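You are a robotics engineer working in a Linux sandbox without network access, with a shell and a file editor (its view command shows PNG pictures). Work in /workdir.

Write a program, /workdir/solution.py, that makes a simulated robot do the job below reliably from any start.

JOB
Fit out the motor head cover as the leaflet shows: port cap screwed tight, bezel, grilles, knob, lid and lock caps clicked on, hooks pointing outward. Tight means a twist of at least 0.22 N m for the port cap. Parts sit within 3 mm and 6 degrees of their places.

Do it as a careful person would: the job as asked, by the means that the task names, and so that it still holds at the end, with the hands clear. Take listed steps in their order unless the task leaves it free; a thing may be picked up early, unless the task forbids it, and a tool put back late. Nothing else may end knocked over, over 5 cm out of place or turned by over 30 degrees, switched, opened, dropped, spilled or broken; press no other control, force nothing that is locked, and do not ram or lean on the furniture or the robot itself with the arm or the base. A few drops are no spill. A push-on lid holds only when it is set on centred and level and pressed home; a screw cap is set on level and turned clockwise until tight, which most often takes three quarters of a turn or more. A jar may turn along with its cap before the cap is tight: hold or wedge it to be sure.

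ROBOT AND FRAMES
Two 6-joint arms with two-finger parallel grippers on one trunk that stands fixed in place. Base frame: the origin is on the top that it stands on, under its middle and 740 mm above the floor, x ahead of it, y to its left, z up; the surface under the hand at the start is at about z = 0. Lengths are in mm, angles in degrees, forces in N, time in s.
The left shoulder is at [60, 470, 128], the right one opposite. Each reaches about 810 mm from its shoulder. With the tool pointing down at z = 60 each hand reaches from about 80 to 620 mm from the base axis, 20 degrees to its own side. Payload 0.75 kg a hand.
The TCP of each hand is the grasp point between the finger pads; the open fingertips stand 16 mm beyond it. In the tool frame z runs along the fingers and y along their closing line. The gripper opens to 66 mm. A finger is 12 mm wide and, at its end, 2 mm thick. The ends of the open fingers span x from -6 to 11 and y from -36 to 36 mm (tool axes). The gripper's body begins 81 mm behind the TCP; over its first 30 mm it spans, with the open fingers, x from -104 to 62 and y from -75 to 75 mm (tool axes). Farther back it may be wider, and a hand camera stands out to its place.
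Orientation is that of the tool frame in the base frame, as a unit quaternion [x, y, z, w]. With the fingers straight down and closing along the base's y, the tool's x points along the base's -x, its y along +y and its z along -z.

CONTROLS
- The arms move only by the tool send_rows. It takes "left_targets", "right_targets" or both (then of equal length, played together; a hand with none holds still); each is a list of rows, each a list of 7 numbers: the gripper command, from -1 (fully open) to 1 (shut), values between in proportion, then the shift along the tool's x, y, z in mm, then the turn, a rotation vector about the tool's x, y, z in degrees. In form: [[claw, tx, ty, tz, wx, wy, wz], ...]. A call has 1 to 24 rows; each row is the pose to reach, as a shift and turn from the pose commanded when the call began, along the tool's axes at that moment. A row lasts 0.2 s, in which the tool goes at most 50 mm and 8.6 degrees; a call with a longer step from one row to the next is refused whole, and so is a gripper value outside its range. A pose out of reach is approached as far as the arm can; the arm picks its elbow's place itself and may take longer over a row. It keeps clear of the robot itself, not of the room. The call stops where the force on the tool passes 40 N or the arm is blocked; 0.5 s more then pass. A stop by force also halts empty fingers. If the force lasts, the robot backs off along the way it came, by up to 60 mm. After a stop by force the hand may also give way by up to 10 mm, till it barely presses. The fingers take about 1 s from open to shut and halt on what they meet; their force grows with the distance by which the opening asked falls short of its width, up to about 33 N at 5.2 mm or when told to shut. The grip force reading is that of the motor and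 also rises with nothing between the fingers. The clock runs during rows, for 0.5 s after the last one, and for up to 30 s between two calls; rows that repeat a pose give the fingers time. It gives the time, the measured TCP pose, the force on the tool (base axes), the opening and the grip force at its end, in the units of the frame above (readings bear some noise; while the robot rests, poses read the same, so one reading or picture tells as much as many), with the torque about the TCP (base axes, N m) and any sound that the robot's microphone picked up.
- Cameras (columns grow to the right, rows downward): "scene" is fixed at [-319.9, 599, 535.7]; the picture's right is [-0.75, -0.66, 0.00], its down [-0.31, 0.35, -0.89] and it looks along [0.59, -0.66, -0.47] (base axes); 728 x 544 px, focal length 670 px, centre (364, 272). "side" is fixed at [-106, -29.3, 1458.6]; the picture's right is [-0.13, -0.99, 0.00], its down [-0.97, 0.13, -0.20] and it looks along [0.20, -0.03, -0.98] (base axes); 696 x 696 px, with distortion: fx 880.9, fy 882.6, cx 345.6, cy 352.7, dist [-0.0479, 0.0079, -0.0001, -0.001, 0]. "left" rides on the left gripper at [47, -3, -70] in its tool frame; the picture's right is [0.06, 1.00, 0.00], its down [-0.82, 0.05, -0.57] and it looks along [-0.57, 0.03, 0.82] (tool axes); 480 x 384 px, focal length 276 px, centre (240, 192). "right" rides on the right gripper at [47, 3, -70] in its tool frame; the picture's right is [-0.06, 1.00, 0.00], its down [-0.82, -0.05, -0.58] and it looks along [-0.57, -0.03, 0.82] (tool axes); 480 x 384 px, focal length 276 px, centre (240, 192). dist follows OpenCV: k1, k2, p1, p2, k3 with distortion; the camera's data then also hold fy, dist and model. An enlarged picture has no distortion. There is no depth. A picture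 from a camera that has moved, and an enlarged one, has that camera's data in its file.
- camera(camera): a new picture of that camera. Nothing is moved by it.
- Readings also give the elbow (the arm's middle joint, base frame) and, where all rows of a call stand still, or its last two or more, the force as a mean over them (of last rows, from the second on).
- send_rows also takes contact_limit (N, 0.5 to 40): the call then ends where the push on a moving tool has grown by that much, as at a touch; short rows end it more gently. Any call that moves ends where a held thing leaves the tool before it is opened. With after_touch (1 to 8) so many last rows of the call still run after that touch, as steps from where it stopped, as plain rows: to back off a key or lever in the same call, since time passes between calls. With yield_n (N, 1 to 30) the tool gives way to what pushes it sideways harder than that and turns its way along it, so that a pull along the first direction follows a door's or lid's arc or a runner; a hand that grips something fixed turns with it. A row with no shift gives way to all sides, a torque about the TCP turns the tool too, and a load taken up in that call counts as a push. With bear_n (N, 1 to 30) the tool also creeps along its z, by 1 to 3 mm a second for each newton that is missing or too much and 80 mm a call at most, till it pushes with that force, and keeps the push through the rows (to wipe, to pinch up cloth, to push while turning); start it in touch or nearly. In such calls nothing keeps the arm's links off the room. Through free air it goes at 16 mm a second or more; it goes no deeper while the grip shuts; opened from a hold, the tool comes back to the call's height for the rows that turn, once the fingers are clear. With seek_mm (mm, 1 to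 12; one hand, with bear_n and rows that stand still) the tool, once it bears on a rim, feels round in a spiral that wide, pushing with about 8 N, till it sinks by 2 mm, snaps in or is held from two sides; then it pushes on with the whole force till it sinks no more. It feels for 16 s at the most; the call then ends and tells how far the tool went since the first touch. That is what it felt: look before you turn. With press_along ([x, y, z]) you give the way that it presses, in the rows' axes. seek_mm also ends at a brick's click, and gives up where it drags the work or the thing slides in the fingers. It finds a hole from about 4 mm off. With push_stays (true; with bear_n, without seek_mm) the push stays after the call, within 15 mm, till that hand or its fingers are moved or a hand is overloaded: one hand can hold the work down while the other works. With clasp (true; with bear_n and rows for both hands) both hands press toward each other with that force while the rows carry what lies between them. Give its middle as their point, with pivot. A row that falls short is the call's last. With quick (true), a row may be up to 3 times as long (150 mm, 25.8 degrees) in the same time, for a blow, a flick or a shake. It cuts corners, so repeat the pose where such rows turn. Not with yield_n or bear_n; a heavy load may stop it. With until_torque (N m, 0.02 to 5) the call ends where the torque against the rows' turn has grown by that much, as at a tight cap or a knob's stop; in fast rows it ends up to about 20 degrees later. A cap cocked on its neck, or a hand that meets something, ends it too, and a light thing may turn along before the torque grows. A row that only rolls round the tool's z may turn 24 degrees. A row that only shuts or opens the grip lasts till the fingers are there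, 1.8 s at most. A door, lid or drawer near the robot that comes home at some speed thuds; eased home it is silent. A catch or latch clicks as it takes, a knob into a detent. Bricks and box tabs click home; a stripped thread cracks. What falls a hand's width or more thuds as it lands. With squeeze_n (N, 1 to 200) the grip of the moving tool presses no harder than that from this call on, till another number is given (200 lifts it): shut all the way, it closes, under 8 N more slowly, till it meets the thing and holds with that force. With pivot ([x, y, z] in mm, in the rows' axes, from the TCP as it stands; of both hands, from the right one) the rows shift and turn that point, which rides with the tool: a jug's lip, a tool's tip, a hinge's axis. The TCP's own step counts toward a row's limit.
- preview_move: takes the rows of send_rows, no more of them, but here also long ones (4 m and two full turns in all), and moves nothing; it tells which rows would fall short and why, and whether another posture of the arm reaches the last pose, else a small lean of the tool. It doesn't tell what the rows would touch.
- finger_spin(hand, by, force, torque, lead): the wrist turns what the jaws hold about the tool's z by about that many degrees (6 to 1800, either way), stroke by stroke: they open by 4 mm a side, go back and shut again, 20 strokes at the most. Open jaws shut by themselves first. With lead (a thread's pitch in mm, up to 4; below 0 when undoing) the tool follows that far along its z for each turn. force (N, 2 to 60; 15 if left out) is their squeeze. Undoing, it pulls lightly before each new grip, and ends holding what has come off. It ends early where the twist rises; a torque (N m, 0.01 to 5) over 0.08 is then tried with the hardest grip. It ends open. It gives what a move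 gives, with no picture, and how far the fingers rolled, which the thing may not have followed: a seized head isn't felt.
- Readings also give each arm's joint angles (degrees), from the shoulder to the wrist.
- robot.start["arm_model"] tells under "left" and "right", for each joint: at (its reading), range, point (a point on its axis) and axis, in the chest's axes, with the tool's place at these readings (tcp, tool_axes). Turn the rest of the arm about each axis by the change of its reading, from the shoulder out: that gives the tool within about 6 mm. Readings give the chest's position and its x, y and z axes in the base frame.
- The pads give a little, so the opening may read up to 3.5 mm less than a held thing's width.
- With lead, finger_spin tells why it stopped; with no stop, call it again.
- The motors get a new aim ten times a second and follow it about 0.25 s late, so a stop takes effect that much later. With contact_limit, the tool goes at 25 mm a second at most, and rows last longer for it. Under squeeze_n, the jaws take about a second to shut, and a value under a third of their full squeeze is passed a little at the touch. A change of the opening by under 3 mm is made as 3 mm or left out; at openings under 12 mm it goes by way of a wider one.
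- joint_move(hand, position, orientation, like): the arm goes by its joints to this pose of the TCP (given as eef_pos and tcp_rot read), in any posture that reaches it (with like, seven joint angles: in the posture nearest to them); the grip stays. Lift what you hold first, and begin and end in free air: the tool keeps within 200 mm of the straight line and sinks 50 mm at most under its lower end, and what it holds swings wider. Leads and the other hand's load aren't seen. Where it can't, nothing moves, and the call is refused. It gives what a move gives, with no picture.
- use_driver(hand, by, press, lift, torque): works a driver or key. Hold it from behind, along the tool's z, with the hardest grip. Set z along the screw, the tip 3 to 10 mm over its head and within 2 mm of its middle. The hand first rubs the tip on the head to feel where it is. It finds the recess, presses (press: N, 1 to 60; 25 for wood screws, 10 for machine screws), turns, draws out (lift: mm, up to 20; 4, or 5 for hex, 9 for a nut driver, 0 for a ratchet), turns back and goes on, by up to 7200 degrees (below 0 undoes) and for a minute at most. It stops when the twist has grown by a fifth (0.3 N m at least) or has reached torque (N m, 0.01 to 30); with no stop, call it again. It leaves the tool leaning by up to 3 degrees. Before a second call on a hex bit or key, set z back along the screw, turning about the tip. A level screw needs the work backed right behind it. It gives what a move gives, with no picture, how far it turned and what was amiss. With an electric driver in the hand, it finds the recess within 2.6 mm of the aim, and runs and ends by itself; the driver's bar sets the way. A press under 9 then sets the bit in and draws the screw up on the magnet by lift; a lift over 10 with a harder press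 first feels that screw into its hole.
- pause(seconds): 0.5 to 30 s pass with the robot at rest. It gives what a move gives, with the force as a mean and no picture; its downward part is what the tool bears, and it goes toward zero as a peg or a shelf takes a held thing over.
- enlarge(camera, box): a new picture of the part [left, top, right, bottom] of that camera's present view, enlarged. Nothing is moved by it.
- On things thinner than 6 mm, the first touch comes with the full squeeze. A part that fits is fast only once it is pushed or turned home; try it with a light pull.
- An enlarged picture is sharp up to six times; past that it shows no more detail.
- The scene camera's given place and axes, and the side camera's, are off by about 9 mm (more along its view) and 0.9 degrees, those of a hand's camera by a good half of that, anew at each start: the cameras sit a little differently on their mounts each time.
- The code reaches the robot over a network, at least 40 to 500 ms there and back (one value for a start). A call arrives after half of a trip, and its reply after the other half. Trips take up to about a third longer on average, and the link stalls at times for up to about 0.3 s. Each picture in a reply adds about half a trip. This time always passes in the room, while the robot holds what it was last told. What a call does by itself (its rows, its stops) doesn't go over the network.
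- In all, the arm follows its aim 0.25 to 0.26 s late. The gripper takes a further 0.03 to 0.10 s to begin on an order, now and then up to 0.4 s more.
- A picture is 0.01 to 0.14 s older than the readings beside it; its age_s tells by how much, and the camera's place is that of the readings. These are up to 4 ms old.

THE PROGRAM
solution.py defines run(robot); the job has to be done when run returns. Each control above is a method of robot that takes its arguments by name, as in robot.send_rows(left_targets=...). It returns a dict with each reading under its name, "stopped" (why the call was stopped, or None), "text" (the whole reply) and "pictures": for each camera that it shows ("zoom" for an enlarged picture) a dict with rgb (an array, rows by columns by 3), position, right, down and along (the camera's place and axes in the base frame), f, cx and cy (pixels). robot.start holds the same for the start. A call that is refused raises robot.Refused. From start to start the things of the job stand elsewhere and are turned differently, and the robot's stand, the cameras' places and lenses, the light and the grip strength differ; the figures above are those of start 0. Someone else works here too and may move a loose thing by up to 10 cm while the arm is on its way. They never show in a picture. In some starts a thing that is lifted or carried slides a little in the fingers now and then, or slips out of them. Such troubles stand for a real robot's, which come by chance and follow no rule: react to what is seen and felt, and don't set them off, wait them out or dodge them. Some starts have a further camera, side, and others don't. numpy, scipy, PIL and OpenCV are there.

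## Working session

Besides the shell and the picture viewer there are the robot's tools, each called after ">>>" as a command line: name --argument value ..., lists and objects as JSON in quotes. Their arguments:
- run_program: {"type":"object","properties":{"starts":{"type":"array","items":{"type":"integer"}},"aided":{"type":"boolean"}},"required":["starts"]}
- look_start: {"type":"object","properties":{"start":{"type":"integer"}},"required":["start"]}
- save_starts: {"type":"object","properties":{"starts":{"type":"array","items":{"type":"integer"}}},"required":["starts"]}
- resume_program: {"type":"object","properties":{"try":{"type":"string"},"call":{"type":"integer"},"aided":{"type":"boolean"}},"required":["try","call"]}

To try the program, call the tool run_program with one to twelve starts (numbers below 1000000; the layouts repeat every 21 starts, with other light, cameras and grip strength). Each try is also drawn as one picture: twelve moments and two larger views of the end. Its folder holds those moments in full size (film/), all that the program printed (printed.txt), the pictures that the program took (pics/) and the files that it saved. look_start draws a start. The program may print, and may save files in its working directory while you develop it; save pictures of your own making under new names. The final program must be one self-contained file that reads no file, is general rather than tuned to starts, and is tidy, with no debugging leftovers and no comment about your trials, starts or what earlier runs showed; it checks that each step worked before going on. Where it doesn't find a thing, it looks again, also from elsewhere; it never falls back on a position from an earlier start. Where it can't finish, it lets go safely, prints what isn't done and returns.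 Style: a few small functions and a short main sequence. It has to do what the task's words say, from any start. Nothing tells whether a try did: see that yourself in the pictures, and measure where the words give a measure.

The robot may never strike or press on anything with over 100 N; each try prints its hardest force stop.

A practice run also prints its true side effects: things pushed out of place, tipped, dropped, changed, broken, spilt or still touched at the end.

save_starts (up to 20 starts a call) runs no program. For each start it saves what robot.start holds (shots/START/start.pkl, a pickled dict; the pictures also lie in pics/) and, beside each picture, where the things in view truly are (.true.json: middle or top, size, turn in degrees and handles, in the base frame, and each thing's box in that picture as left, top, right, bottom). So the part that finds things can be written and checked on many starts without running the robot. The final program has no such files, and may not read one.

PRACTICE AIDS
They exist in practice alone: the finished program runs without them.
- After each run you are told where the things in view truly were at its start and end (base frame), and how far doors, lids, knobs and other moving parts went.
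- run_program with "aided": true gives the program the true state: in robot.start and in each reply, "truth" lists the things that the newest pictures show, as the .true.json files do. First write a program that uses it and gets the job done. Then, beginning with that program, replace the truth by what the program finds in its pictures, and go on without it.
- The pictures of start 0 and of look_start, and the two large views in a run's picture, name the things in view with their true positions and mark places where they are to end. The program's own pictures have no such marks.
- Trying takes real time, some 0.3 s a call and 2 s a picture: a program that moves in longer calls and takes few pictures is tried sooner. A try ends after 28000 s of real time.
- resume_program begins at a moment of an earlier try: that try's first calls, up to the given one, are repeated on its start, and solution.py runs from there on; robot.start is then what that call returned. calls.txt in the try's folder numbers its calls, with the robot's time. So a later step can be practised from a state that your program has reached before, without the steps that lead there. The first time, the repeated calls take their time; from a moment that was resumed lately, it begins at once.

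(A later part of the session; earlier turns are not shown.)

```bash
cd /workdir && cat src/a_geometry.py src/b_models.py src/c_vision.py
```

```text
"""Fits out the motor head cover with two soft arms, guided by their hand cameras.

Poses are 4 x 4 matrices, lengths mm, angles degrees.  The world's frame lies on the bench under the middle of the
cover, with x toward the port; a part's frame lies in the middle of its foot, with the world's axes when it is fitted.
"""
import functools
import itertools
from dataclasses import dataclass, field

import cv2
import numpy as np
from scipy.optimize import least_squares
from scipy.spatial import ConvexHull
from scipy.spatial.transform import Rotation

norm = np.linalg.norm


# ---------------------------------------------------------------- poses

def shift(x=0., y=0., z=0.):
    pose = np.eye(4)
    pose[:3, 3] = x, y, z
    return pose


def turn(axis, angle):
    i, j = {'x': (1, 2), 'y': (2, 0), 'z': (0, 1)}[axis]
    c, s = np.cos(np.radians(angle)), np.sin(np.radians(angle))
    pose = np.eye(4)
    pose[i, i], pose[i, j], pose[j, i], pose[j, j] = c, -s, s, c
    return pose


def inv(pose):
    out = np.eye(4)
    out[:3, :3] = pose[:3, :3].T
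    out[:3, 3] = -pose[:3, 3] @ pose[:3, :3]
    return out


def to_pose(vector):
    """The pose of a shift and a rotation vector."""
    pose = shift(*vector[:3])
    pose[:3, :3] = cv2.Rodrigues(np.radians(np.asarray(vector[3:], float)))[0]
    return pose


def to_vector(pose):
    return np.r_[pose[:3, 3], Rotation.from_matrix(pose[:3, :3]).as_rotvec(degrees=True)]


def apply(pose, points):
    return np.asarray(points, float) @ pose[:3, :3].T + pose[:3, 3]


def yaw_of(pose):
    return np.degrees(np.arctan2(pose[1, 0] - pose[0, 1], pose[0, 0] + pose[1, 1]))


def tilt_of(pose):
    return np.degrees(np.arccos(np.clip(pose[2, 2], -1, 1)))


def wrap(angle, period=360.):
    return (angle + period / 2) % period - period / 2


def doubt(sigmas, frame=np.eye(4)):
    """Columns of likely small motions, from their sizes along and about the axes of a frame."""
    axes, origin = frame[:3, :3], frame[:3, 3]
    swing = np.radians(np.cross(origin, axes.T).T)
    return np.block([[axes, swing], [np.zeros((3, 3)), axes]]) * np.asarray(sigmas, float)


# ---------------------------------------------------------------- shapes

def rect(dx, dy, z, x=0., y=0.):
    return np.array([[x + i * dx / 2, y + j * dy / 2, z] for i, j in ((1, 1), (-1, 1), (-1, -1), (1, -1))])


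def circle(r, z, x=0., y=0., n=32):
    a = np.arange(n) * 2 * np.pi / n
    r = r * (1 + (np.pi / n) ** 2 / 3)
    return np.c_[x + r * np.cos(a), y + r * np.sin(a), np.full(n, float(z))]


def box(dx, dy, z0, z1, bevel=0., x=0., y=0.):
    b = 2 * bevel
    levels = [(dx - b, dy - b, z0), (dx - b, dy - b, z1)]
    if bevel:
        levels += [(dx - i, dy - b + i, z) for i in (0, b) for z in (z0 + bevel, z1 - bevel)]
    return np.vstack([rect(*level, x, y) for level in levels])


def lathe(*profile, x=0., y=0., n=32):
    return np.vstack([circle(r, z, x, y, n) for r, z in profile])


def planes_of(corners):
    return np.unique(ConvexHull(corners).equations.round(5), axis=0).astype('f4')


def crossing(planes, points, eye):
    """Where the rays from the points (0) to the eye (1) enter and leave a convex body."""
    start = points @ planes[:, :3].T + planes[:, 3]
    rate = planes[:, :3] @ eye + planes[:, 3] - start
    at = -start / np.where(np.abs(rate) < 1e-6, 1e-6, rate)
    return np.where(rate <= -1e-6, at, -9).max(1), np.where(rate > -1e-6, at, 9).min(1)


class Shape:
    """A body as a camera sees it: convex solids with holes that hide things, and edges to look for."""
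    UP = np.array([0., 0., 1.])

    def __init__(self):
        self.solids, self.hulls, self.corners, self.edges = [], [], np.zeros((0, 3)), np.zeros((0, 14))
        self.detail = self      # what it looks like from close by

    def add_edges(self, a, b, left, right, smooth=0., width=0.):
        columns = np.broadcast_arrays(a, b, left, right)
        self.edges = np.vstack([self.edges, np.c_[np.hstack(columns), smooth + 0 * a[:, 0], width + 0 * a[:, 0]]])
        return self

    def solid(self, corners, drawn=True):
        centre = (corners.min(0) + corners.max(0)) / 2
        self.solids.append((planes_of(corners), [], centre, norm(corners - centre, axis=1).max()))
        self.hulls.append(corners)
        self.corners = np.vstack(self.hulls)
        if not drawn:
            return self
        hull = ConvexHull(corners)
        face, side = np.nonzero(hull.neighbors > np.arange(len(hull.simplices))[:, None])
        left, right = hull.equations[face, :3], hull.equations[hull.neighbors[face, side], :3]
        a, b = (corners[hull.simplices[face, (side + k) % 3]] for k in (1, 2))
        flat = (left * right).sum(1)
        real = flat < 0.9999
        return self.add_edges(a[real], b[real], left[real], right[real], flat[real] > 0.92)

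    def hole(self, rim, depth, drawn=True):
        """Cuts a hole down into the last solid."""
        self.solids[-1][1].append(planes_of(np.vstack([rim + self.UP, rim - self.UP * depth])))
        return self.line(rim) if drawn else self

    def line(self, loop, width=0.):
        """A closed line seen from above: a step in colour or, with a width, a bright rim."""
        return self.add_edges(loop, np.roll(loop, -1, 0), self.UP, self.UP, width=width)

    def hides(self, points, eye, margin=-0.1):
        points, eye = points.astype('f4'), eye.astype('f4')
        hidden = np.zeros(len(points), bool)
        rays = (eye - points) / norm(eye - points, axis=1)[:, None]
        grow = np.float32([0, 0, 0, margin])
        for planes, holes, centre, radius in self.solids:
            along = rays @ (centre - eye)
            near = np.nonzero((norm(centre - eye) ** 2 - along ** 2 < (radius + margin + 1) ** 2) & ~hidden)[0]
            if len(near):
                enter, leave = crossing(planes - grow, points[near], eye)
                enter, leave = np.maximum(enter, 0), np.minimum(leave, 1)
                hit = leave > enter
                for hole in holes:
                    first, last = crossing(hole + grow, points[near], eye)
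                    hit &= (first > enter) | (last < leave)
                hidden[near] = hit
        return hidden

    def distance(self, points, most=60.):
        """How far each point is outside at the least, holes taken as filled."""
        gaps = np.full(len(points), most)
        for planes, _, centre, radius in self.solids:
            near = norm(points - centre, axis=1) < radius + most
            gaps[near] = np.minimum(gaps[near], (points[near] @ planes[:, :3].T + planes[:, 3]).max(1))
        return gaps

    def outline(self, eye, spacing):
        """Points on the edges seen from the eye, an angle apart, with the edges' directions and widths."""
        edges = (self.detail if spacing * norm(eye) < 1.6 else self).edges
        a, b, left, right = (edges[:, k:k + 3] for k in (0, 3, 6, 9))
        view = eye - (a + b) / 2
        front, other = (left * view).sum(1) > 0, (right * view).sum(1) > 0
        shown = np.where(edges[:, 12] > 0, front ^ other, front | other)
        length = shown * norm(np.cross(b - a, view), axis=1) / (view * view).sum(1)
        ends = np.cumsum(length)
        marks = np.arange(spacing / 2, ends[-1], spacing)
        k = np.searchsorted(ends, marks)
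        points = b[k] + (a - b)[k] * ((ends[k] - marks) / length[k])[:, None]
        seen = ~self.hides(points, eye)
        k = k[seen]
        return points[seen], (b - a)[k] / norm((b - a)[k], axis=1)[:, None], edges[k, 13]


# ---------------------------------------------------------------- the hand, the cover and the parts

def peg(radius, z0, z1, bevel, **where):
    return lathe((radius, z0), (radius, z1 - bevel), (radius - bevel, z1), **where)


def fluted(radius, height, bevel, depth):
    """A chamfered cap with 24 ribs."""
    shape = Shape().solid(peg(radius - depth / 2, 0, height, bevel))
    shape.detail, shape.solids = Shape(), Shape().solid(peg(radius - depth - .1, 0, height, bevel)).solids
    rings = [circle(r, z, n=48) - circle(depth, 0, n=48) * (np.arange(48) % 2)[:, None]
             for r, z in ((radius, 0), (radius, height - bevel), (radius - bevel, height))]
    outward, across = (np.cross(np.roll(rings[0], -k, 0) - rings[0], Shape.UP)[::k] for k in (1, 2))
    for ring, facing in zip(rings, (outward, outward + Shape.UP * norm(outward[0]), Shape.UP)):
        shape.detail.add_edges(ring, np.roll(ring, -1, 0), facing, facing)
    shape.detail.add_edges(rings[0][::2], rings[1][::2], across, np.roll(across, 1, 0), 1.)
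    return shape


@functools.lru_cache
def fingers(opening):
    tip, root, carriage = rect(10.1, .55, 16, 3.85, .28), rect(35.8, 15.3, -30, .8, 11.85), rect(56, 18.5, -47, 3, 14.8)
    shape = Shape()
    for side in (1, -1):
        shape.solid((np.vstack([tip, root]) + [0, opening / 2, 0]) * [1, side, 1])
        shape.solid((np.vstack([root, carriage, carriage - [0, 0, 12]]) + [0, opening / 2, 0]) * [1, side, 1], False)
    shape.edges = shape.edges[(shape.edges[:, [2, 5]] > 0).any(1)]
    shape.edges[:, 12] = 1
    return shape


def cover_shape():
    shape = Shape().line(circle(134.3, DECK - .5, n=96))
    sockets = [(30.8, 22.8, 9, ROW, 63), (30.8, 22.8, 9, ROW, 35), (30.8, 28.8, 9, ROW, -17), (38.8, 38.8, 9, ROW, -55)]
    for side in (1, -1):
        sockets += [(42.55, 58.5, 10, 52, 62 * side), (25.1, 17.4, 16, 0, 117 * side)]
        shape.solid(lathe((5, DECK), (5, DECK + 17.2), y=80 * side), False)
        shape.solid(lathe((5, DECK + 17.2), (3.8, DECK + 18.7), y=80 * side))
    for dx, dy, height, x, y in sockets:
        shape.solid(box(dx + 2, dy + 2, DECK, DECK + height - .9, 0, x, y), False)
        shape.hole(rect(dx - 2, dy - 2, DECK + height, x, y), height + 1, False)
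        shape.line(rect(dx, dy, DECK + height - .8, x, y), 2.)
    for radius, wall, height, x, y in (7.43, 2., 9, ROW, 11), (15.4, 2.5, 20, 100, 0):
        shape.solid(lathe((radius + wall / 2, DECK), (radius + wall / 2, DECK + height - .9), x=x, y=y, n=16), False)
        shape.line(circle(radius, DECK + height - .65, x, y), wall)
    return shape


def switch_shape():
    shape = Shape().solid(box(28, 20, 0, 22, 1.2))
    for side in (1, -1):
        shape.solid(apply(shift(4.6 * side, 0, 26.4) @ turn('y', -7.5 * side), box(11.6, 15.1, -6, 0, 1.2)))
    return shape


def outlet_shape():
    shape = Shape().solid(box(36, 36, 0, 17, 1.2)).solid(peg(16, 17, 30, 1.2))
    return shape.line(circle(2.45, 30, 0, 9.5, 12)).line(circle(2.45, 30, 0, -9.5, 12))


def grille_shape():
    shape = Shape().solid(box(49.8, 65.7, 0, 23.9))
    for x, width in ((-21.4, 2.6), (-10.88, 3.3), (0, 3.3), (10.88, 3.3), (21.4, 2.6)):
        shape.line(rect(width, 61.5, 24.2, x))
    return shape


def bezel_shape():
    shape = Shape().solid(box(50.4, 162.4, 0, 21))
    for rim in (rect(29, 21, 21, 0, 63), rect(29, 21, 21, 0, 35), circle(6.5, 21, 0, 11, 20),
                circle(5.8, 21, 0, -17, 20), circle(16.7, 21, 0, -55)):
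        shape.hole(rim, 25).line(rim - 2 * Shape.UP)
    return shape


def handle_shape():
    shape = Shape().solid(box(24, 132, 42.3, 60, 3.9))
    for side in (1, -1):
        shape.solid(box(20, 14, 2, 46, 1.5, 0, 58.6 * side))
        shape.solid(box(24, 28, 0, 8, .3, 0, 79 * side)).hole(circle(5.2, 8, 0, 80 * side, 20), 12)
    return shape


@dataclass(eq=False)
class Kind:
    name: str
    shape: Shape
    grip: float         # the height at which the fingers' ends take it
    period: float       # the turn after which it looks the same; 0 for a smooth round part
    paint: int          # its telling colour
    share: float        # how much of it is seen in that colour, at the least
    wall: float = 0.    # the thickness of the wall by which a soft ring is taken

    def __post_init__(self):
        corners = self.shape.corners
        self.width, self.height, self.radius = np.ptp(corners[:, 0]), corners[:, 2].max(), norm(corners[:, :2], axis=1).max()
        self.span, self.round = self.wall or self.width, self.period < 90

    def grasp(self, heading, lean):
        """The tool's pose in the part's frame."""
        tip = 0, (self.width - self.span) / 2, self.grip + 5 * abs(np.sin(np.radians(lean)))
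        return turn('z', heading) @ pointing(tip, 0, lean)


PLAIN, DARK, RED, YELLOW, GREEN, BLUE = range(6)
DECK, ROW = 56., -72.
COVER = cover_shape()
COVER_BODY = Shape().solid(lathe((152, 0), (150, 20), (140, DECK - 4), (135, DECK))).solid(lathe((165, 0), (163, 4)))
POLE = Shape().solid(lathe((56, 0), (56, 45), (38, 110), n=16)).solid(np.vstack([circle(26, 110), circle(60, 700, -140)]))
ARM_BASE = Shape().solid(lathe((104, 0), (104, 20), n=16)).solid(lathe((70, 0), (70, 80), (50, 160), n=16))
ARM_BASE.solid(box(130, 110, 0, 45, 0, -135))
LEAFLET = Shape().solid(np.vstack([rect(192, 425, 0, 96), rect(10, 425, 266, 146)]))
UNSEEN_LEAFLET = Shape().solid(np.vstack([rect(200, 700, 0, 270), rect(50, 700, 290, 330)]))
SEAL = Kind('seal', Shape().solid(lathe((23, .6), (23, 8.4))).hole(circle(17.35, 8.4), 12), 4.3, 0, RED, .35, 5.6)
CAP = Kind('port cap', fluted(22, 22, 1.5, 1), 9, 15, PLAIN, .85)
FILTER = Kind('filter', Shape().solid(box(39.2, 55.3, 0, 20)).line(rect(33.6, 49.5, 20)), 11.5, 180, GREEN, .12)
GRILLE = Kind('grille', grille_shape(), 12, 180, PLAIN, .3)
RED_SWITCH = Kind('red switch', switch_shape(), 11, 180, RED, .2)
GREEN_SWITCH = Kind('green switch', switch_shape(), 11, 180, GREEN, .2)
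LENS = Kind('lens', Shape().solid(lathe((5.93, 0), (5.93, 21.2), (3.57, 24.2))), 12, 0, YELLOW, .5)
CONTROLLER = Kind('controller', Shape().solid(box(28, 26, 0, 17, 1.2)).solid(peg(5, 17, 22, .8, n=20))
                  .solid(peg(3, 22, 32, .8, n=20)), 9.5, 180, BLUE, .6)
OUTLET = Kind('outlet', outlet_shape(), 9.5, 180, PLAIN, .8)
BEZEL = Kind('bezel', bezel_shape(), 11, 360, RED, .6)
KNOB = Kind('knob', fluted(13, 16, 1.5, .83), 7, 15, DARK, .6)
LID = Kind('lid', Shape().solid(peg(19.5, 0, 14, 1.6)), 6, 0, BLUE, .8)
HANDLE = Kind('handle', handle_shape(), 49, 180, RED, .6)
LOCK = Kind('lock cap', Shape().solid(peg(9.93, 0, 18.1, 1.5)), 9, 0, GREEN, .8)
HOOK = Kind('hook', Shape().solid(box(22, 14, 0, 42, 1.2)).solid(box(21.9, 22.5, 35, 41.95, 1.9, 0, -15)), 28, 360, YELLOW, .7)
KINDS = (SEAL, CAP, FILTER, GRILLE, RED_SWITCH, GREEN_SWITCH, LENS, CONTROLLER, OUTLET, BEZEL, KNOB, LID, HANDLE, LOCK, HOOK)


# ---------------------------------------------------------------- fitting shapes to pictures

class Picture:
    def __init__(self, data):
        self.f, self.centre = data['f'], np.array([data['cx'], data['cy']]) - 0.5
        self.pose = shift(*data['position'])
        self.pose[:3, :3] = Rotation.from_matrix(np.c_[data['right'], data['down'], data['along']]).as_matrix()
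        self.rgb = cv2.GaussianBlur(np.asarray(data['rgb'], 'f4'), (0, 0), 0.7)
        self.tone = 100 * np.log(self.rgb + 40)
        self.size = np.array(self.rgb.shape[1::-1])

    def project(self, points):
        """Pixels of points given in the camera's frame."""
        return self.centre + self.f * points[..., :2] / np.maximum(points[..., 2:], 1.)

    def shows(self, pixels, border=3):
        return ((pixels > border) & (pixels < self.size - 1 - border)).all(-1)

    def silhouette(self, bodies, margin=0):
        """The pixels covered by shapes at poses in the camera's frame."""
        mask = np.zeros(self.size[::-1], 'u1')
        for points in (apply(pose, corners) for shape, pose, *_ in bodies for corners in shape.hulls):
            if (points[:, 2] > 15).sum() > 2:
                cv2.fillConvexPoly(mask, cv2.convexHull(self.project(points).clip(-2e4, 2e4).round().astype('i4')), 1)
        return cv2.dilate(mask, np.ones((2 * margin + 1,) * 2)) > 0

    def paint(self):
        """The colour of each pixel, from PLAIN to BLUE."""
        hue, purity, value = cv2.split(cv2.cvtColor((self.rgb / self.white).astype('f4'), cv2.COLOR_RGB2HSV))
        colour = np.array([RED, YELLOW, GREEN, BLUE, RED])[np.digitize(hue, (24, 90, 175, 280))]
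        return np.where((purity > .3) & (purity * value > .12), colour, np.where(value < .55, DARK, PLAIN))

    def grain(self):
        """The edges as vectors at twice their normal's angle, 0 to 1 long."""
        down, across = np.gradient(self.tone, axis=(0, 1))
        doubled = ((across + 1j * down) ** 2).mean(2)
        doubled /= np.abs(doubled) + 16
        return np.dstack([doubled.real, doubled.imag]).astype('f4')

    def edges_near(self, pixels, normals, widths, reach, keep=6):
        """Offsets and strengths (0 to 1) of the clearest steps or bright rims across each pixel."""
        steps = np.arange(-reach - 8, reach + 9, dtype=float)
        line = pixels[:, None] + steps[:, None] * normals[:, None]
        aside = 1.5 * normals[:, None, ::-1] * [1, -1]
        before, middle, after = (sample(self.tone, line + k * aside) for k in (-1, 0, 1))
        slope = np.gradient((before + middle + after) / 3, axis=1)
        signal = np.sqrt(3 * slope.var(2) + slope.mean(2) ** 2)
        skew = np.sqrt(((after - before) ** 2).mean(2)) / 3
        rims = np.nonzero(widths > 0)[0]
        if len(rims):
            rise = np.ascontiguousarray(slope[rims].mean(2))
            grid = np.stack(np.meshgrid(np.arange(len(steps)), np.arange(len(rims))), -1)
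            half = np.clip(widths[rims] / 2, 1.2, 7)[:, None, None] * [1, 0]
            signal[rims] = np.sqrt(sample(rise, grid - half).clip(0) * (-sample(rise, grid + half)).clip(0))
        low, peak, high = signal[:, 7:-9], signal[:, 8:-8], signal[:, 9:-7]
        clear = (peak - 1.5 * skew[:, 8:-8] - 0.3).clip(0) * ((peak > low) & (peak >= high))
        offsets = steps[8:-8] + ((high - low) / (2 * np.maximum(2 * peak - low - high, 1e-6))).clip(-.5, .5)
        best = np.argsort(-clear, axis=1)[:, :keep]
        clear = np.take_along_axis(clear, best, 1)
        return np.take_along_axis(offsets, best, 1).astype('f4'), (clear / (clear + 2.5)).astype('f4')


def sample(image, pixels):
    return cv2.remap(image, np.asarray(pixels, 'f4'), None, cv2.INTER_LINEAR, borderMode=cv2.BORDER_REPLICATE)


def in_view(picture, points, blockers):
    """Which points of the camera's frame lie in the picture and behind none of the (shape, pose, margin) blockers."""
    seen = picture.shows(picture.project(points)) & (points[:, 2] > 15)
    for shape, pose, margin in blockers:
        back = inv(pose)
        seen[seen] = ~shape.hides(apply(back, points[seen]), back[:3, 3], margin)
    return seen


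def trace(picture, shape, pose, blockers, most=500):
    """A shape's visible edge points: pixels, normals, widths, and how they move across with a motion of the shape."""
    points, along, widths = shape.outline(inv(pose)[:3, 3], 2.5 / picture.f)
    seen = np.nonzero(picture.shows(picture.project(apply(pose, points))))[0]
    seen = seen[::len(seen) // (2 * most) + 1]
    seen = seen[in_view(picture, apply(pose, points[seen]), blockers)]
    seen = seen[np.linspace(0, len(seen) - 1, min(most, len(seen))).astype(int)]
    points, spots = points[seen], apply(pose, points[seen])
    across = np.cross(spots, along[seen] @ pose[:3, :3].T)
    across /= np.maximum(norm(across[:, :2], axis=1), 1e-9)[:, None]
    pull = across @ pose[:3, :3] * (picture.f / spots[:, 2:])
    slopes = np.c_[pull, np.radians(np.cross(points, pull))]
    return picture.project(spots), across[:, :2], widths[seen] * norm(pull, axis=1), slopes


@dataclass
class Fit:
    pose: np.ndarray
    score: float = 0.       # the share of the visible edges that the picture bears out
    count: int = 0          # how many edge points were visible
    spread: np.ndarray = field(default_factory=lambda: 1e4 * np.eye(6))


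def match(slopes, offsets, strengths, guesses, origin, blurs):
    """Slides each guess toward the edges near it; gives the best one, its score and its information matrix."""
    slopes, unit = slopes.astype('f4'), np.eye(slopes.shape[1])
    worth = min(1., 60 / len(slopes))
    for blur in blurs:
        gaps = offsets - (guesses.astype('f4') @ slopes.T)[..., None]
        belief = strengths * np.exp(gaps * gaps * np.float32(-0.5 / blur ** 2))
        total = belief.sum(2) + 1e-9
        weight = total / (total + 0.25) * (worth / (0.6 * blur) ** 2)
        information = (slopes.T * weight[:, None]) @ slopes + unit
        push = (weight * (belief * gaps).sum(2) / total) @ slopes - (guesses + origin)
        guesses = guesses + np.linalg.solve(information, push[..., None])[..., 0]
    scores = belief.max(2).mean(1)
    best = np.argmax(scores - 0.003 * ((guesses + origin) ** 2).sum(1))
    return guesses[best], float(scores[best]), information[best]


def fit(picture, shape, pose, motions, blockers=(), tries=40, nearer=(0, 0, 0)):
    """Refines a shape's pose in the camera's frame; motions (see doubt) tell how far it may be off.

    Blur may make it seem nearer than it is, or farther, by about the shift given.
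    """
    motions = np.c_[motions, np.r_[nearer, 0, 0, 0]]
    found, moved = Fit(pose), np.zeros(motions.shape[1])
    for stage in range(3):
        pixels, normals, widths, slopes = trace(picture, shape, found.pose, blockers, (160, 260, 500)[stage])
        if len(pixels) < 12:
            return Fit(pose)
        slopes = slopes @ motions
        scatter = np.sqrt((slopes ** 2).sum(1).mean()) + 1e-6
        wide = (min(scatter, 18.), min(scatter, 2.5), 0.)[stage]
        guesses = np.random.default_rng(stage).normal(size=((tries, tries // 2 + 1, 1)[stage], len(moved)))
        if stage == 1:
            guesses = guesses @ np.linalg.cholesky(np.linalg.inv(information)).T
        guesses *= wide / (np.sqrt(((guesses @ slopes.T) ** 2).mean()) + 1e-9)
        guesses[0] = 0
        blurs = np.geomspace(*((max(wide / 2, 1.5), 1.2, 10), (1.3, 0.8, 6), (0.9, 0.7, 6))[stage])
        offsets, strengths = picture.edges_near(pixels, normals, widths, int(2.5 * wide) + 4, (6, 4, 3)[stage])
        step, score, information = match(slopes, offsets, strengths, guesses, moved, blurs)
        moved = moved + step
        found = Fit(found.pose @ screw(motions @ step), score, len(pixels),
                    motions @ np.linalg.solve(information, motions.T))
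    found.pose = found.pose @ shift(*-moved[-1] * motions[:3, -1])
    return found


def screw(motion):
    """The pose that a steady motion (shift and turn at once) leads to."""
    pose = to_pose(motion)
    pose[:3, 3] = to_pose(motion / 2)[:3, :3] @ motion[:3]
    return pose
```

```bash
cd /workdir && cat src/d_arm.py src/e_world.py src/f_calibrate.py
```

```text
# ---------------------------------------------------------------- the arms

DOWN = np.diag([-1., 1., -1., 1.])
TIP = np.array([3.85, 0., 16.])                         # between the fingers' ends, in the tool's frame
AXES = 2, 1, 1, 2, 1, 2
LIMITS = np.array([[-165, -95, 22, -150, 12, -168], [165, 66, 170, 150, 122, 168]])
STIFFNESS = np.array([2000, 3800, 3800, 800, 1300, 450])  # N mm for each degree that a joint is off its aim
PLAY = np.array([.36, .15, .45, .12, .05, .25])         # how far friction keeps a joint behind its aim
DRAG = np.array([0, .5, 0, 0, 0, 0])                    # and how much farther for each degree that it sags
WEIGHTS = np.array([[0, 0, 0], [1030, 0, 3200], [0, 0, 2080], [0, 0, 0], [0, 0, 0], [-100, 0, 450]])  # N mm, link by link
MOUNTS = {'left': to_pose([47.38, -2.8, -70.3, -28.07, -26.46, 83.61]),
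          'right': to_pose([47.38, 2.8, -70.3, -26.89, -28.53, 90.23])}


class Trouble(Exception):
    """Something did not go as planned."""


def links(q):
    """The frames of the joints in the shoulder's frame; the last is the tool's."""
    return list(itertools.accumulate((
        turn('z', q[0]), turn('y', q[1]), shift(60, 0, 300) @ turn('y', q[2]), turn('z', q[3]),
        shift(z=300) @ turn('y', q[4]), turn('z', q[5]) @ shift(z=199.75)), np.matmul))


def solve_joints(tool, stretch=1.):
    """The joint angles, elbow up, for a pose in the shoulder's frame; as near as may be where it is too far."""
    wrist, upper, crook = apply(tool, [0, 0, -199.75]), np.hypot(300, 60), np.arctan2(60, 300)
    bend = np.arccos(np.clip((wrist @ wrist - upper ** 2 - 300 ** 2) / (600 * upper), -1, stretch))
    pitch = np.arctan2(np.hypot(*wrist[:2]), wrist[2]) - np.arctan2(300 * np.sin(bend), upper + 300 * np.cos(bend))
    q = np.degrees([np.arctan2(wrist[1], wrist[0]), pitch - crook, bend + crook])
    rest = turn('y', -q[1] - q[2]) @ turn('z', -q[0]) @ tool
    spins = np.degrees([np.arctan2(rest[1, 2], rest[0, 2]), np.arctan2(rest[2, 1], -rest[2, 0])])
    return np.array([*q, spins[0], tilt_of(rest), spins[1]])


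def give(q, lift=0., point=TIP):
    """How far the joints yield to their weight and to a force that lifts a point of the tool."""
    frames = np.array(links(q))
    weights = np.cumsum((frames[:, :3, :3] @ WEIGHTS[:, :, None])[::-1, :, 0], 0)[::-1]
    torques = np.cross(weights, [0, 0, -1]) + np.cross(apply(frames[-1], point) - frames[:, :3, 3], [0, 0, lift])
    return (torques * frames[range(6), :3, AXES]).sum(1) / STIFFNESS


def pointing(tip, heading, lean=0., roll=0.):
    """The tool's pose with the fingers' ends at tip, its camera looking toward the heading, the wrist leaning back."""
    return shift(*tip) @ turn('z', heading) @ turn('y', -lean) @ turn('x', roll) @ DOWN @ shift(*-TIP)


class Arm:
    def __init__(self, robot, hand):
        self.robot, self.hand, self.side = robot, hand, 1 if hand == 'left' else -1
        self.shoulder = shift(60, 470 * self.side, 128)
        self.model = Calibration(self.shoulder, MOUNTS[hand])
        self.claw, self.clicked, self.hold, self.mishaps = -1., False, None, []
        self.view, self.white = Picture(robot.start['pictures'][hand]), np.full(3, 200.)
        self.bias = robot.start[hand + '_eef_pos'] - (self.view.pose @ inv(MOUNTS[hand]))[:3, 3]
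        self.read(robot.start)
        self.aim = self.q

    def call(self, control, **arguments):
        try:
            return getattr(self.robot, control)(**arguments)
        except self.robot.Refused as refusal:
            raise Trouble(str(refusal)) from refusal

    def read(self, reply):
        """Takes in the readings; the tool's place refines the joints' angles, which are given more coarsely."""
        q = np.delete(reply[self.hand + '_joint angles'], 2) * np.where(np.equal(AXES, 2), -self.side, 1)
        frames = self.shoulder @ np.array(links(q))
        slopes = np.radians(np.cross(frames[range(6), :3, AXES], frames[-1, :3, 3] - frames[:, :3, 3]))
        self.q = q + np.linalg.pinv(slopes.T) @ (reply[self.hand + '_eef_pos'] - self.bias - frames[-1, :3, 3])
        self.opening, self.reply = reply[self.hand + '_opening'], reply
        self.clicked |= any(sound in str(reply.get('heard')) for sound in ('snap', 'click'))

    @property
    def tool(self):
        return self.model.tool(self.q)

    def joints(self, pose):
        return solve_joints(inv(self.model.base) @ pose, .965) - self.model.offsets

    def reaches(self, pose):
        q = self.joints(pose)
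        return (q > LIMITS[0]).all() and (q < LIMITS[1]).all() and q[2] + self.model.offsets[2] > 27

    def bearing(self, point):
        way = point[:2] - self.model.base[:2, 3]
        return np.degrees(np.arctan2(way[1], way[0]))

    def reset(self, q):
        """Moves by the joints, after which the commanded pose is known exactly."""
        pose = self.shoulder @ links(q)[-1]
        self.read(self.call('joint_move', hand=self.hand, position=(pose[:3, 3] + self.bias).tolist(),
                            orientation=Rotation.from_matrix(pose[:3, :3]).as_quat().tolist()))
        self.aim = q

    def send(self, aims, **options):
        """Plays joint aims, one a row, with rows put between those that lie too far apart."""
        steps = []
        for before, after in zip([self.aim, *aims], aims):
            step = to_vector(inv(links(before)[-1]) @ links(after)[-1])
            count = int(max(norm(step[:3]) / 44, norm(step[3:]) / 7.6)) + 1
            steps += list(np.linspace(before, after, count + 1)[1:])
        for first in range(0, len(steps), 24):
            batch, back = steps[first:first + 24], inv(links(self.aim)[-1])
            rows = [[self.claw, *to_vector(back @ links(q)[-1]).round(4).tolist()] for q in batch]
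            self.read(self.call('send_rows', **{self.hand + '_targets': rows}, **options))
            self.aim = batch[-1]
            if self.reply['stopped'] or 'out of reach' in self.reply['text']:
                self.aim, reason = self.q, self.reply['stopped'] or 'a move fell short'
                self.reset(self.aim_for(self.q))
                raise Trouble(reason)

    def line(self, start, end, step=12.):
        """The joints along a straight line."""
        way = to_vector(inv(start) @ end)
        count = int(max(norm(way[:3]) / step, norm(way[3:]) / 5)) + 1
        return [self.joints(start @ to_pose(way * (k + 1) / count)) for k in range(count)]

    def swing(self, start, end):
        """The joints along an even turn of all of them, eased at both ends."""
        first, last = self.joints(start), self.joints(end)
        poses = [links(q)[-1] for q in np.linspace(first, last, 6)]
        steps = np.array([to_vector(inv(a) @ b) for a, b in zip(poses, poses[1:])])
        count = int(5 * max(norm(steps[:, :3], axis=1).max() / 40, norm(steps[:, 3:], axis=1).max() / 7)) + 2
        pace = np.r_[.5, np.ones(count - 2), .5]
        return list(first + np.outer(np.cumsum(pace) / pace.sum(), last - first))

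    def follow(self, path, force=0., point=TIP):
        """Makes the joints follow a path in spite of their weight and friction."""
        self.send([self.aim_for(q, q - before, force, point) for before, q in zip([self.q, *path], path)])

    def steer(self, pose, point, q):
        """Joints that put a point of the tool where a pose has it, while waist and elbow, which stick, stay as in q."""
        q, free = q.copy(), [1, 3, 4, 5]
        for _ in range(3):
            frames = self.model.base @ np.array(links(q + self.model.offsets))
            axes, spot = frames[range(6), :3, AXES], apply(frames[-1], point)
            slopes = np.c_[np.radians(np.cross(axes, spot - frames[:, :3, 3])), axes[:, 2]]
            q[free] += np.linalg.solve(slopes[free].T, np.r_[apply(pose, point) - spot, yaw_of(pose @ inv(frames[-1]))])
        return q

    def poise(self, pose, point, height):
        """Stops at a height over a pose, with waist and elbow already where that pose needs them."""
        q = self.steer(shift(z=height) @ pose, point, self.joints(pose))
        self.bear([*np.linspace(self.q, q, 5)[1:], q])

    def bear(self, path, force=0., point=TIP):
        """Takes short steps away from where the joints stand; with no step and no force the arm goes slack."""
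        self.send([self.aim_for(q, q - self.q, force, point) for q in path])

    def sink(self, pose, point, beyond=0.):
        """Comes down exactly from poise to a pose, or beyond it; gives how far above it the point ends."""
        heights = [*np.arange(self.above(pose, point) - 1.5, -beyond, -2), -beyond, -beyond]
        self.bear([self.steer(shift(z=height) @ pose, point, self.q) for height in heights])
        return self.above(pose, point)

    def above(self, pose, point):
        return apply(self.tool, point)[2] - apply(pose, point)[2]

    def aim_for(self, q, move=0., force=0., point=TIP):
        """The aim that gets the joints to these angles on a move, with a point of the tool bearing down with a force."""
        sag, bend = give(q + self.model.offsets), give(q + self.model.offsets, force, point)
        return q - bend + (PLAY + DRAG * np.abs(sag)) * np.tanh((move + sag - bend) / .1)

    def set_opening(self, opening):
        self.claw = float(np.clip(1 - opening / 33, -1, 1))

    def grip(self, opening, **options):
        self.set_opening(opening)
        self.send([self.aim], **options)

    def look(self, window=None):
        if window is None:
            reply = self.call('camera', camera=self.hand)
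        else:
            reply = self.call('enlarge', camera=self.hand, box=[int(edge) for edge in window])
        picture = Picture(next(iter(reply['pictures'].values())))
        picture.q = self.q = solve_joints(inv(self.shoulder) @ picture.pose @ inv(MOUNTS[self.hand]))
        picture.pose, picture.opening = self.model.camera(self.q), round(self.opening, 1)
        picture.fingers, picture.white = (fingers(picture.opening), inv(self.model.mount), 1.), self.white
        return picture


class Calibration:
    """Where an arm's tool and camera truly are: the shoulder's pose, the joints' offsets and the camera's mount."""

    def __init__(self, base, mount, mount_doubt=np.zeros((6, 6))):
        self.first, self.sights, self.values, self.spread = (base, mount, mount_doubt), [], np.zeros(17), np.eye(17)
        self.base, self.offsets, self.mount = self.unpack(self.values)

    def unpack(self, values):
        base, mount, mount_doubt = self.first
        return (base @ to_pose(values[:6] * [25, 25, 3, .6, .6, 6]), np.r_[0, 2.5 * values[6:11]],
                mount @ to_pose(mount_doubt @ values[11:]))

    def tool(self, q):
        return self.base @ links(q + self.offsets)[-1]

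    def camera(self, q, values=None):
        base, offsets, mount = self.unpack(self.values if values is None else values)
        return base @ links(q + offsets)[-1] @ mount

    def slopes(self, q):
        """How the world seems to move, seen from a posture, with each value."""
        camera = self.camera(q)
        return np.array([to_vector(camera @ inv(self.camera(q, self.values + step))) for step in np.eye(17) * 1e-3]).T * 1e3

    def doubt(self, q):
        slopes = self.slopes(q)
        return np.linalg.cholesky(slopes @ self.spread @ slopes.T + np.diag([.5, .5, .5, .03, .03, .03]))

    def learn(self, q, found):
        """Takes in a fit of the cover."""
        floor = doubt([.15] * 3 + [.07] * 3, self.tool(q))
        self.sights.append((q, found.pose, np.linalg.inv(np.linalg.cholesky(found.spread + floor @ floor.T))))
        for _ in range(3 if len(self.sights) < 6 else 1):
            information, push = np.eye(17), -self.values
            for q, seen, whiten in self.sights:
                gap, slopes = whiten @ to_vector(self.camera(q) @ seen), whiten @ self.slopes(q)
                weight = 1 if len(self.sights) < 10 else 1 / max(1, norm(gap) / 4)
                information, push = information + weight * slopes.T @ slopes, push + weight * gap @ slopes
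            self.spread = np.linalg.inv(information)
            self.values = self.values + self.spread @ push
        self.base, self.offsets, self.mount = self.unpack(self.values)


# ---------------------------------------------------------------- moving among things

@dataclass(eq=False)
class Thing:
    kind: Kind
    pose: np.ndarray
    fitted: bool = False
    score: float = 0.       # how well it matched when it was found


@functools.lru_cache
def hand_balls(opening):
    """The hand as balls (x, y, z, radius) in the tool's frame."""
    balls = [(0, y, -108, 28) for y in range(-50, 51, 25)] + [(-45, 0, -108, 28), (-78, 0, -108, 30), (50, 0, -84, 18),
                                                              (35, 0, -110, 28), (0, 0, -150, 38), (0, 0, -200, 38)]
    for z in (16, 11, 5, -2, -10, -20, -30, -45, -60, -75):
        x0, x1, y0, y1 = (np.interp(z, (-47, -30, 16), edge) for edge in
                          ((-25, -17.1, -1.2), (31, 18.7, 8.9), (5.5, 4.2, 0), (24, 19.5, 2)))
        balls += [(x, side * (y + opening / 2), z, 0)
                  for x in np.linspace(x0, x1, 4) for y in (y0, y1) for side in (1, -1)]
    return np.array(balls, float)


class World:
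    """What is known of the things on the bench."""

    def __init__(self):
        self.things, self.cover = [], np.eye(4)
        self.fixtures = {'cover': (COVER_BODY, np.eye(4)), 'leaflet': (UNSEEN_LEAFLET, np.eye(4))}

    def bodies(self, but=None):
        return [*self.fixtures.values(), (COVER, self.cover),
                *((thing.kind.shape, thing.pose) for thing in self.things if thing is not but)]

    def loose(self, kind):
        return [thing for thing in self.things if thing.kind is kind and not thing.fitted]

    def clearance(self, points, radii=0., but=None):
        return min((shape.distance(apply(inv(pose), points), 70.) - radii).min() for shape, pose in self.bodies(but))

    def hand_clearance(self, tool, opening, but=None):
        balls = hand_balls(round(opening))
        return self.clearance(apply(tool, balls[:, :3]), balls[:, 3], but)

    def outline(self, eye, spacing):
        """The outline of the cover with what is fitted to it, as of one shape."""
        bodies = [(COVER, self.cover), *((thing.kind.shape, thing.pose) for thing in self.things if thing.fitted)]
        outlines = [(pose, *shape.outline(apply(inv(pose), eye), spacing)) for shape, pose in bodies]
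        points, along, widths = map(np.concatenate, zip(*((apply(pose, points), along @ pose[:3, :3].T, widths)
                                                          for pose, points, along, widths in outlines)))
        seen = ~np.any([shape.hides(apply(inv(pose), points), apply(inv(pose), eye)) for shape, pose in bodies], 0)
        return points[seen], along[seen], widths[seen]

    def move_cover(self, motion):
        self.cover = motion @ self.cover
        for thing in self.things:
            if thing.fitted:
                thing.pose = motion @ thing.pose


def raised(pose, height):
    return shift(z=max(0., height - apply(pose, TIP)[2])) @ pose


def route(arm, world, goal, opening, load=None, grasp=None, margin=12.):
    """The lowest path, straight up, across and straight down, on which the hand and its load keep clear."""
    start, best = arm.tool, (-np.inf, [])
    for height in range(int(min(apply(start, TIP)[2], apply(goal, TIP)[2])), 330, 15):
        first, last = raised(start, height), raised(goal, height)
        across, room = arm.swing(first, last), np.inf
        for q in np.linspace(arm.joints(first), across[-1], 2 * len(across) + 1):
            tool = arm.model.tool(q)
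            room = min(room, world.hand_clearance(tool, opening, load), apply(tool, TIP)[2])
            if load:
                points = apply(tool @ inv(grasp), load.kind.shape.corners)
                room = min(room, world.clearance(points, 0, load), points[:, 2].min())
            if room < min(best[0], margin):
                break
        if room > best[0] + 1 or room >= margin:
            best = room, arm.line(start, first, 20)[:-1] + [arm.joints(first)] + across + arm.line(last, goal, 20)
        if room >= margin:
            break
    return best[1]


# ---------------------------------------------------------------- finding out where the hands truly are

def fit_mount(pictures, mount):
    """The camera's pose in the tool's frame and the doubt left in it, from pictures of the fingers."""
    motions = doubt([2.5, 3, 4.3, .4, .4, .4], mount)
    pose, moved = inv(mount), np.zeros(6)
    for reach, tries, blurs in (50, 150, (9, 1.5)), (8, 1, (2, 1)), (5, 1, (1.2, .8)):
        parts = []
        for picture in pictures:
            pixels, normals, widths, slopes = trace(picture, fingers(picture.opening), pose, (), 90)
            offsets, strengths = picture.edges_near(pixels, normals, widths, reach)
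            parts.append((slopes @ motions, offsets, strengths ** 3))
        guesses = np.random.default_rng(0).normal(size=(tries, 6)) * (np.arange(tries) > 0)[:, None]
        step, score, information = match(*map(np.vstack, zip(*parts)), guesses, moved, np.geomspace(*blurs, 14))
        pose, moved = pose @ screw(motions @ step), moved + step
    left = np.diag([2.5, 3, 4.3, .4, .4, .4]) @ np.linalg.cholesky(np.linalg.inv(information))
    return inv(pose), 1.5 * left, score


def bench_colour(picture):
    light = picture.rgb.mean(2)
    return np.median(picture.rgb[(light >= np.percentile(light, 50)) & (light <= np.percentile(light, 85))], 0)


def dark_disc(picture):
    """The middle of the dark round patch on the bench that is most like the cover, with the robot's base as the world."""
    grid = np.stack(np.meshgrid(np.arange(-100, 750, 5.), np.arange(-500, 500, 5.), [DECK - 12], indexing='ij'), -1)[:, :, 0]
    points = apply(inv(picture.pose), grid.reshape(-1, 3))
    seen = in_view(picture, points, [picture.fingers]).reshape(grid.shape[:2])
    tone = sample(picture.tone, picture.project(points).reshape(*grid.shape[:2], 2)).max(2)
    dark = np.tanh((np.percentile(tone[seen], 75) - 25 - tone) / 15) * seen
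    radius = np.hypot(*np.mgrid[-200:201:5, -200:201:5])
    votes = cv2.filter2D(dark, -1, 1. * (radius < 145) - (np.abs(radius - 180) < 20), borderType=cv2.BORDER_CONSTANT)
    votes[norm(grid[..., :2] - [320, 0], axis=2) > 260] = -np.inf
    return grid.reshape(-1, 3)[votes.argmax(), :2]


def fit_cover(picture, guesses, motions, enough=.5):
    """The best fit of the cover from a run of guesses, ending early at one that is good enough."""
    best = Fit(np.eye(4))
    for guess in guesses:
        found = fit(picture, COVER, guess, motions, [picture.fingers], 80)
        while found.score > best.score + .01:
            best, found = found, fit(picture, COVER, found.pose, motions * .7, [picture.fingers], 80)
        if best.score > enough:
            break
    return best


def polar(arm, bearing, radius, height, lean):
    """A pose of the tool by its place round the shoulder; a positive bearing leads toward the other arm."""
    return arm.model.base @ turn('z', -arm.side * bearing) @ pointing([radius, 0, height - 128], 0, lean)


def calibrate_mount(arm):
    for bearing in (5, 25, 45):
        arm.follow(arm.swing(arm.tool, polar(arm, bearing, 270, 200, -25)))
        pictures = []
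        for opening in (6, 30, 66):
            arm.grip(opening)
            pictures.append(arm.look())
        mount, mount_doubt, score = fit_mount(pictures, MOUNTS[arm.hand])
        if score > .35:
            arm.model, arm.white = Calibration(arm.shoulder, mount, mount_doubt), bench_colour(pictures[-1])
            return
    raise Trouble('the fingers cannot be made out in the hand camera')


def find_cover(arm):
    """Puts the arm's model into the cover's frame."""
    scatter = np.random.default_rng(0).normal(size=(90, 3)) * np.linspace([8, 8, 8], [30, 30, 25], 90)
    for bearing, radius in (60, 330), (48, 330), (72, 300), (60, 240):
        arm.follow(arm.swing(arm.tool, polar(arm, bearing, radius, 260, -5)))
        picture = arm.look()
        middle = inv(picture.pose) @ shift(*dark_disc(picture))
        found = fit_cover(picture, (middle @ shift(x, y) @ turn('z', yaw) for x, y, yaw in scatter),
                          doubt([8, 8, 8, 2, 2, 5], shift(z=DECK)))
        if found.score > .4:
            cover = picture.pose @ found.pose
            level = shift(*cover[:2, 3]) @ turn('z', yaw_of(cover))
            arm.model = Calibration(inv(level) @ arm.shoulder, *arm.model.first[1:])
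            arm.model.learn(picture.q, found)
            return
    raise Trouble('the cover was not found')


def sight_cover(arm, picture, blockers=()):
    """Improves the arm's model by what a picture shows of the cover, and gives the fit."""
    found = fit(picture, COVER, inv(picture.pose), arm.model.doubt(picture.q), [picture.fingers, *blockers], 120)
    if found.score > .42 and found.count > 150:
        arm.model.learn(picture.q, found)
    return found


def calibrate_joints(arm, world):
    """Looks at the cover from the postures that tell most about the joints' offsets."""
    random, views = np.random.default_rng(1), []
    for x, y, distance, heading, lean, roll in random.uniform(*np.array([[-70, -70, 170, -75, -25, -25],
                                                                         [70, 70, 280, 75, 30, 25]]), (3000, 6)):
        tool = pointing([0, 0, 0], arm.bearing(np.zeros(2)) + heading, lean, roll)
        tool = shift(*[x, y, DECK] - apply(tool @ arm.model.mount, [0, -.15 * distance, distance])) @ tool
        if len(views) < 120 and arm.reaches(tool) and apply(tool, TIP)[2] > 130 and world.hand_clearance(tool, 66) > 30:
            views.append((tool, np.linalg.solve(doubt([.2] * 3 + [.1] * 3, tool), arm.model.slopes(arm.joints(tool)))))
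    for _ in range(min(16, len(views))):
        gains = [np.linalg.slogdet(np.eye(6) + slopes @ arm.model.spread @ slopes.T)[1] for _, slopes in views]
        tool, _ = views.pop(np.argsort(gains)[-1 if len(arm.model.sights) > 1 else len(gains) // 8])
        arm.follow(route(arm, world, tool, 66, margin=25))
        sight_cover(arm, arm.look())
        if len(arm.model.sights) == 9:
            return
    raise Trouble('the cover could not be measured')


def calibrate(arm, world):
    find_cover(arm)
    for refine in (True, False):
        stand = shift(*arm.model.base[:2, 3]) @ turn('z', yaw_of(arm.model.base))
        world.fixtures[arm.hand] = ARM_BASE, stand
        world.fixtures['pole'] = POLE, stand @ shift(*-arm.shoulder[:2, 3])
        if refine:
            calibrate_joints(arm, world)
```

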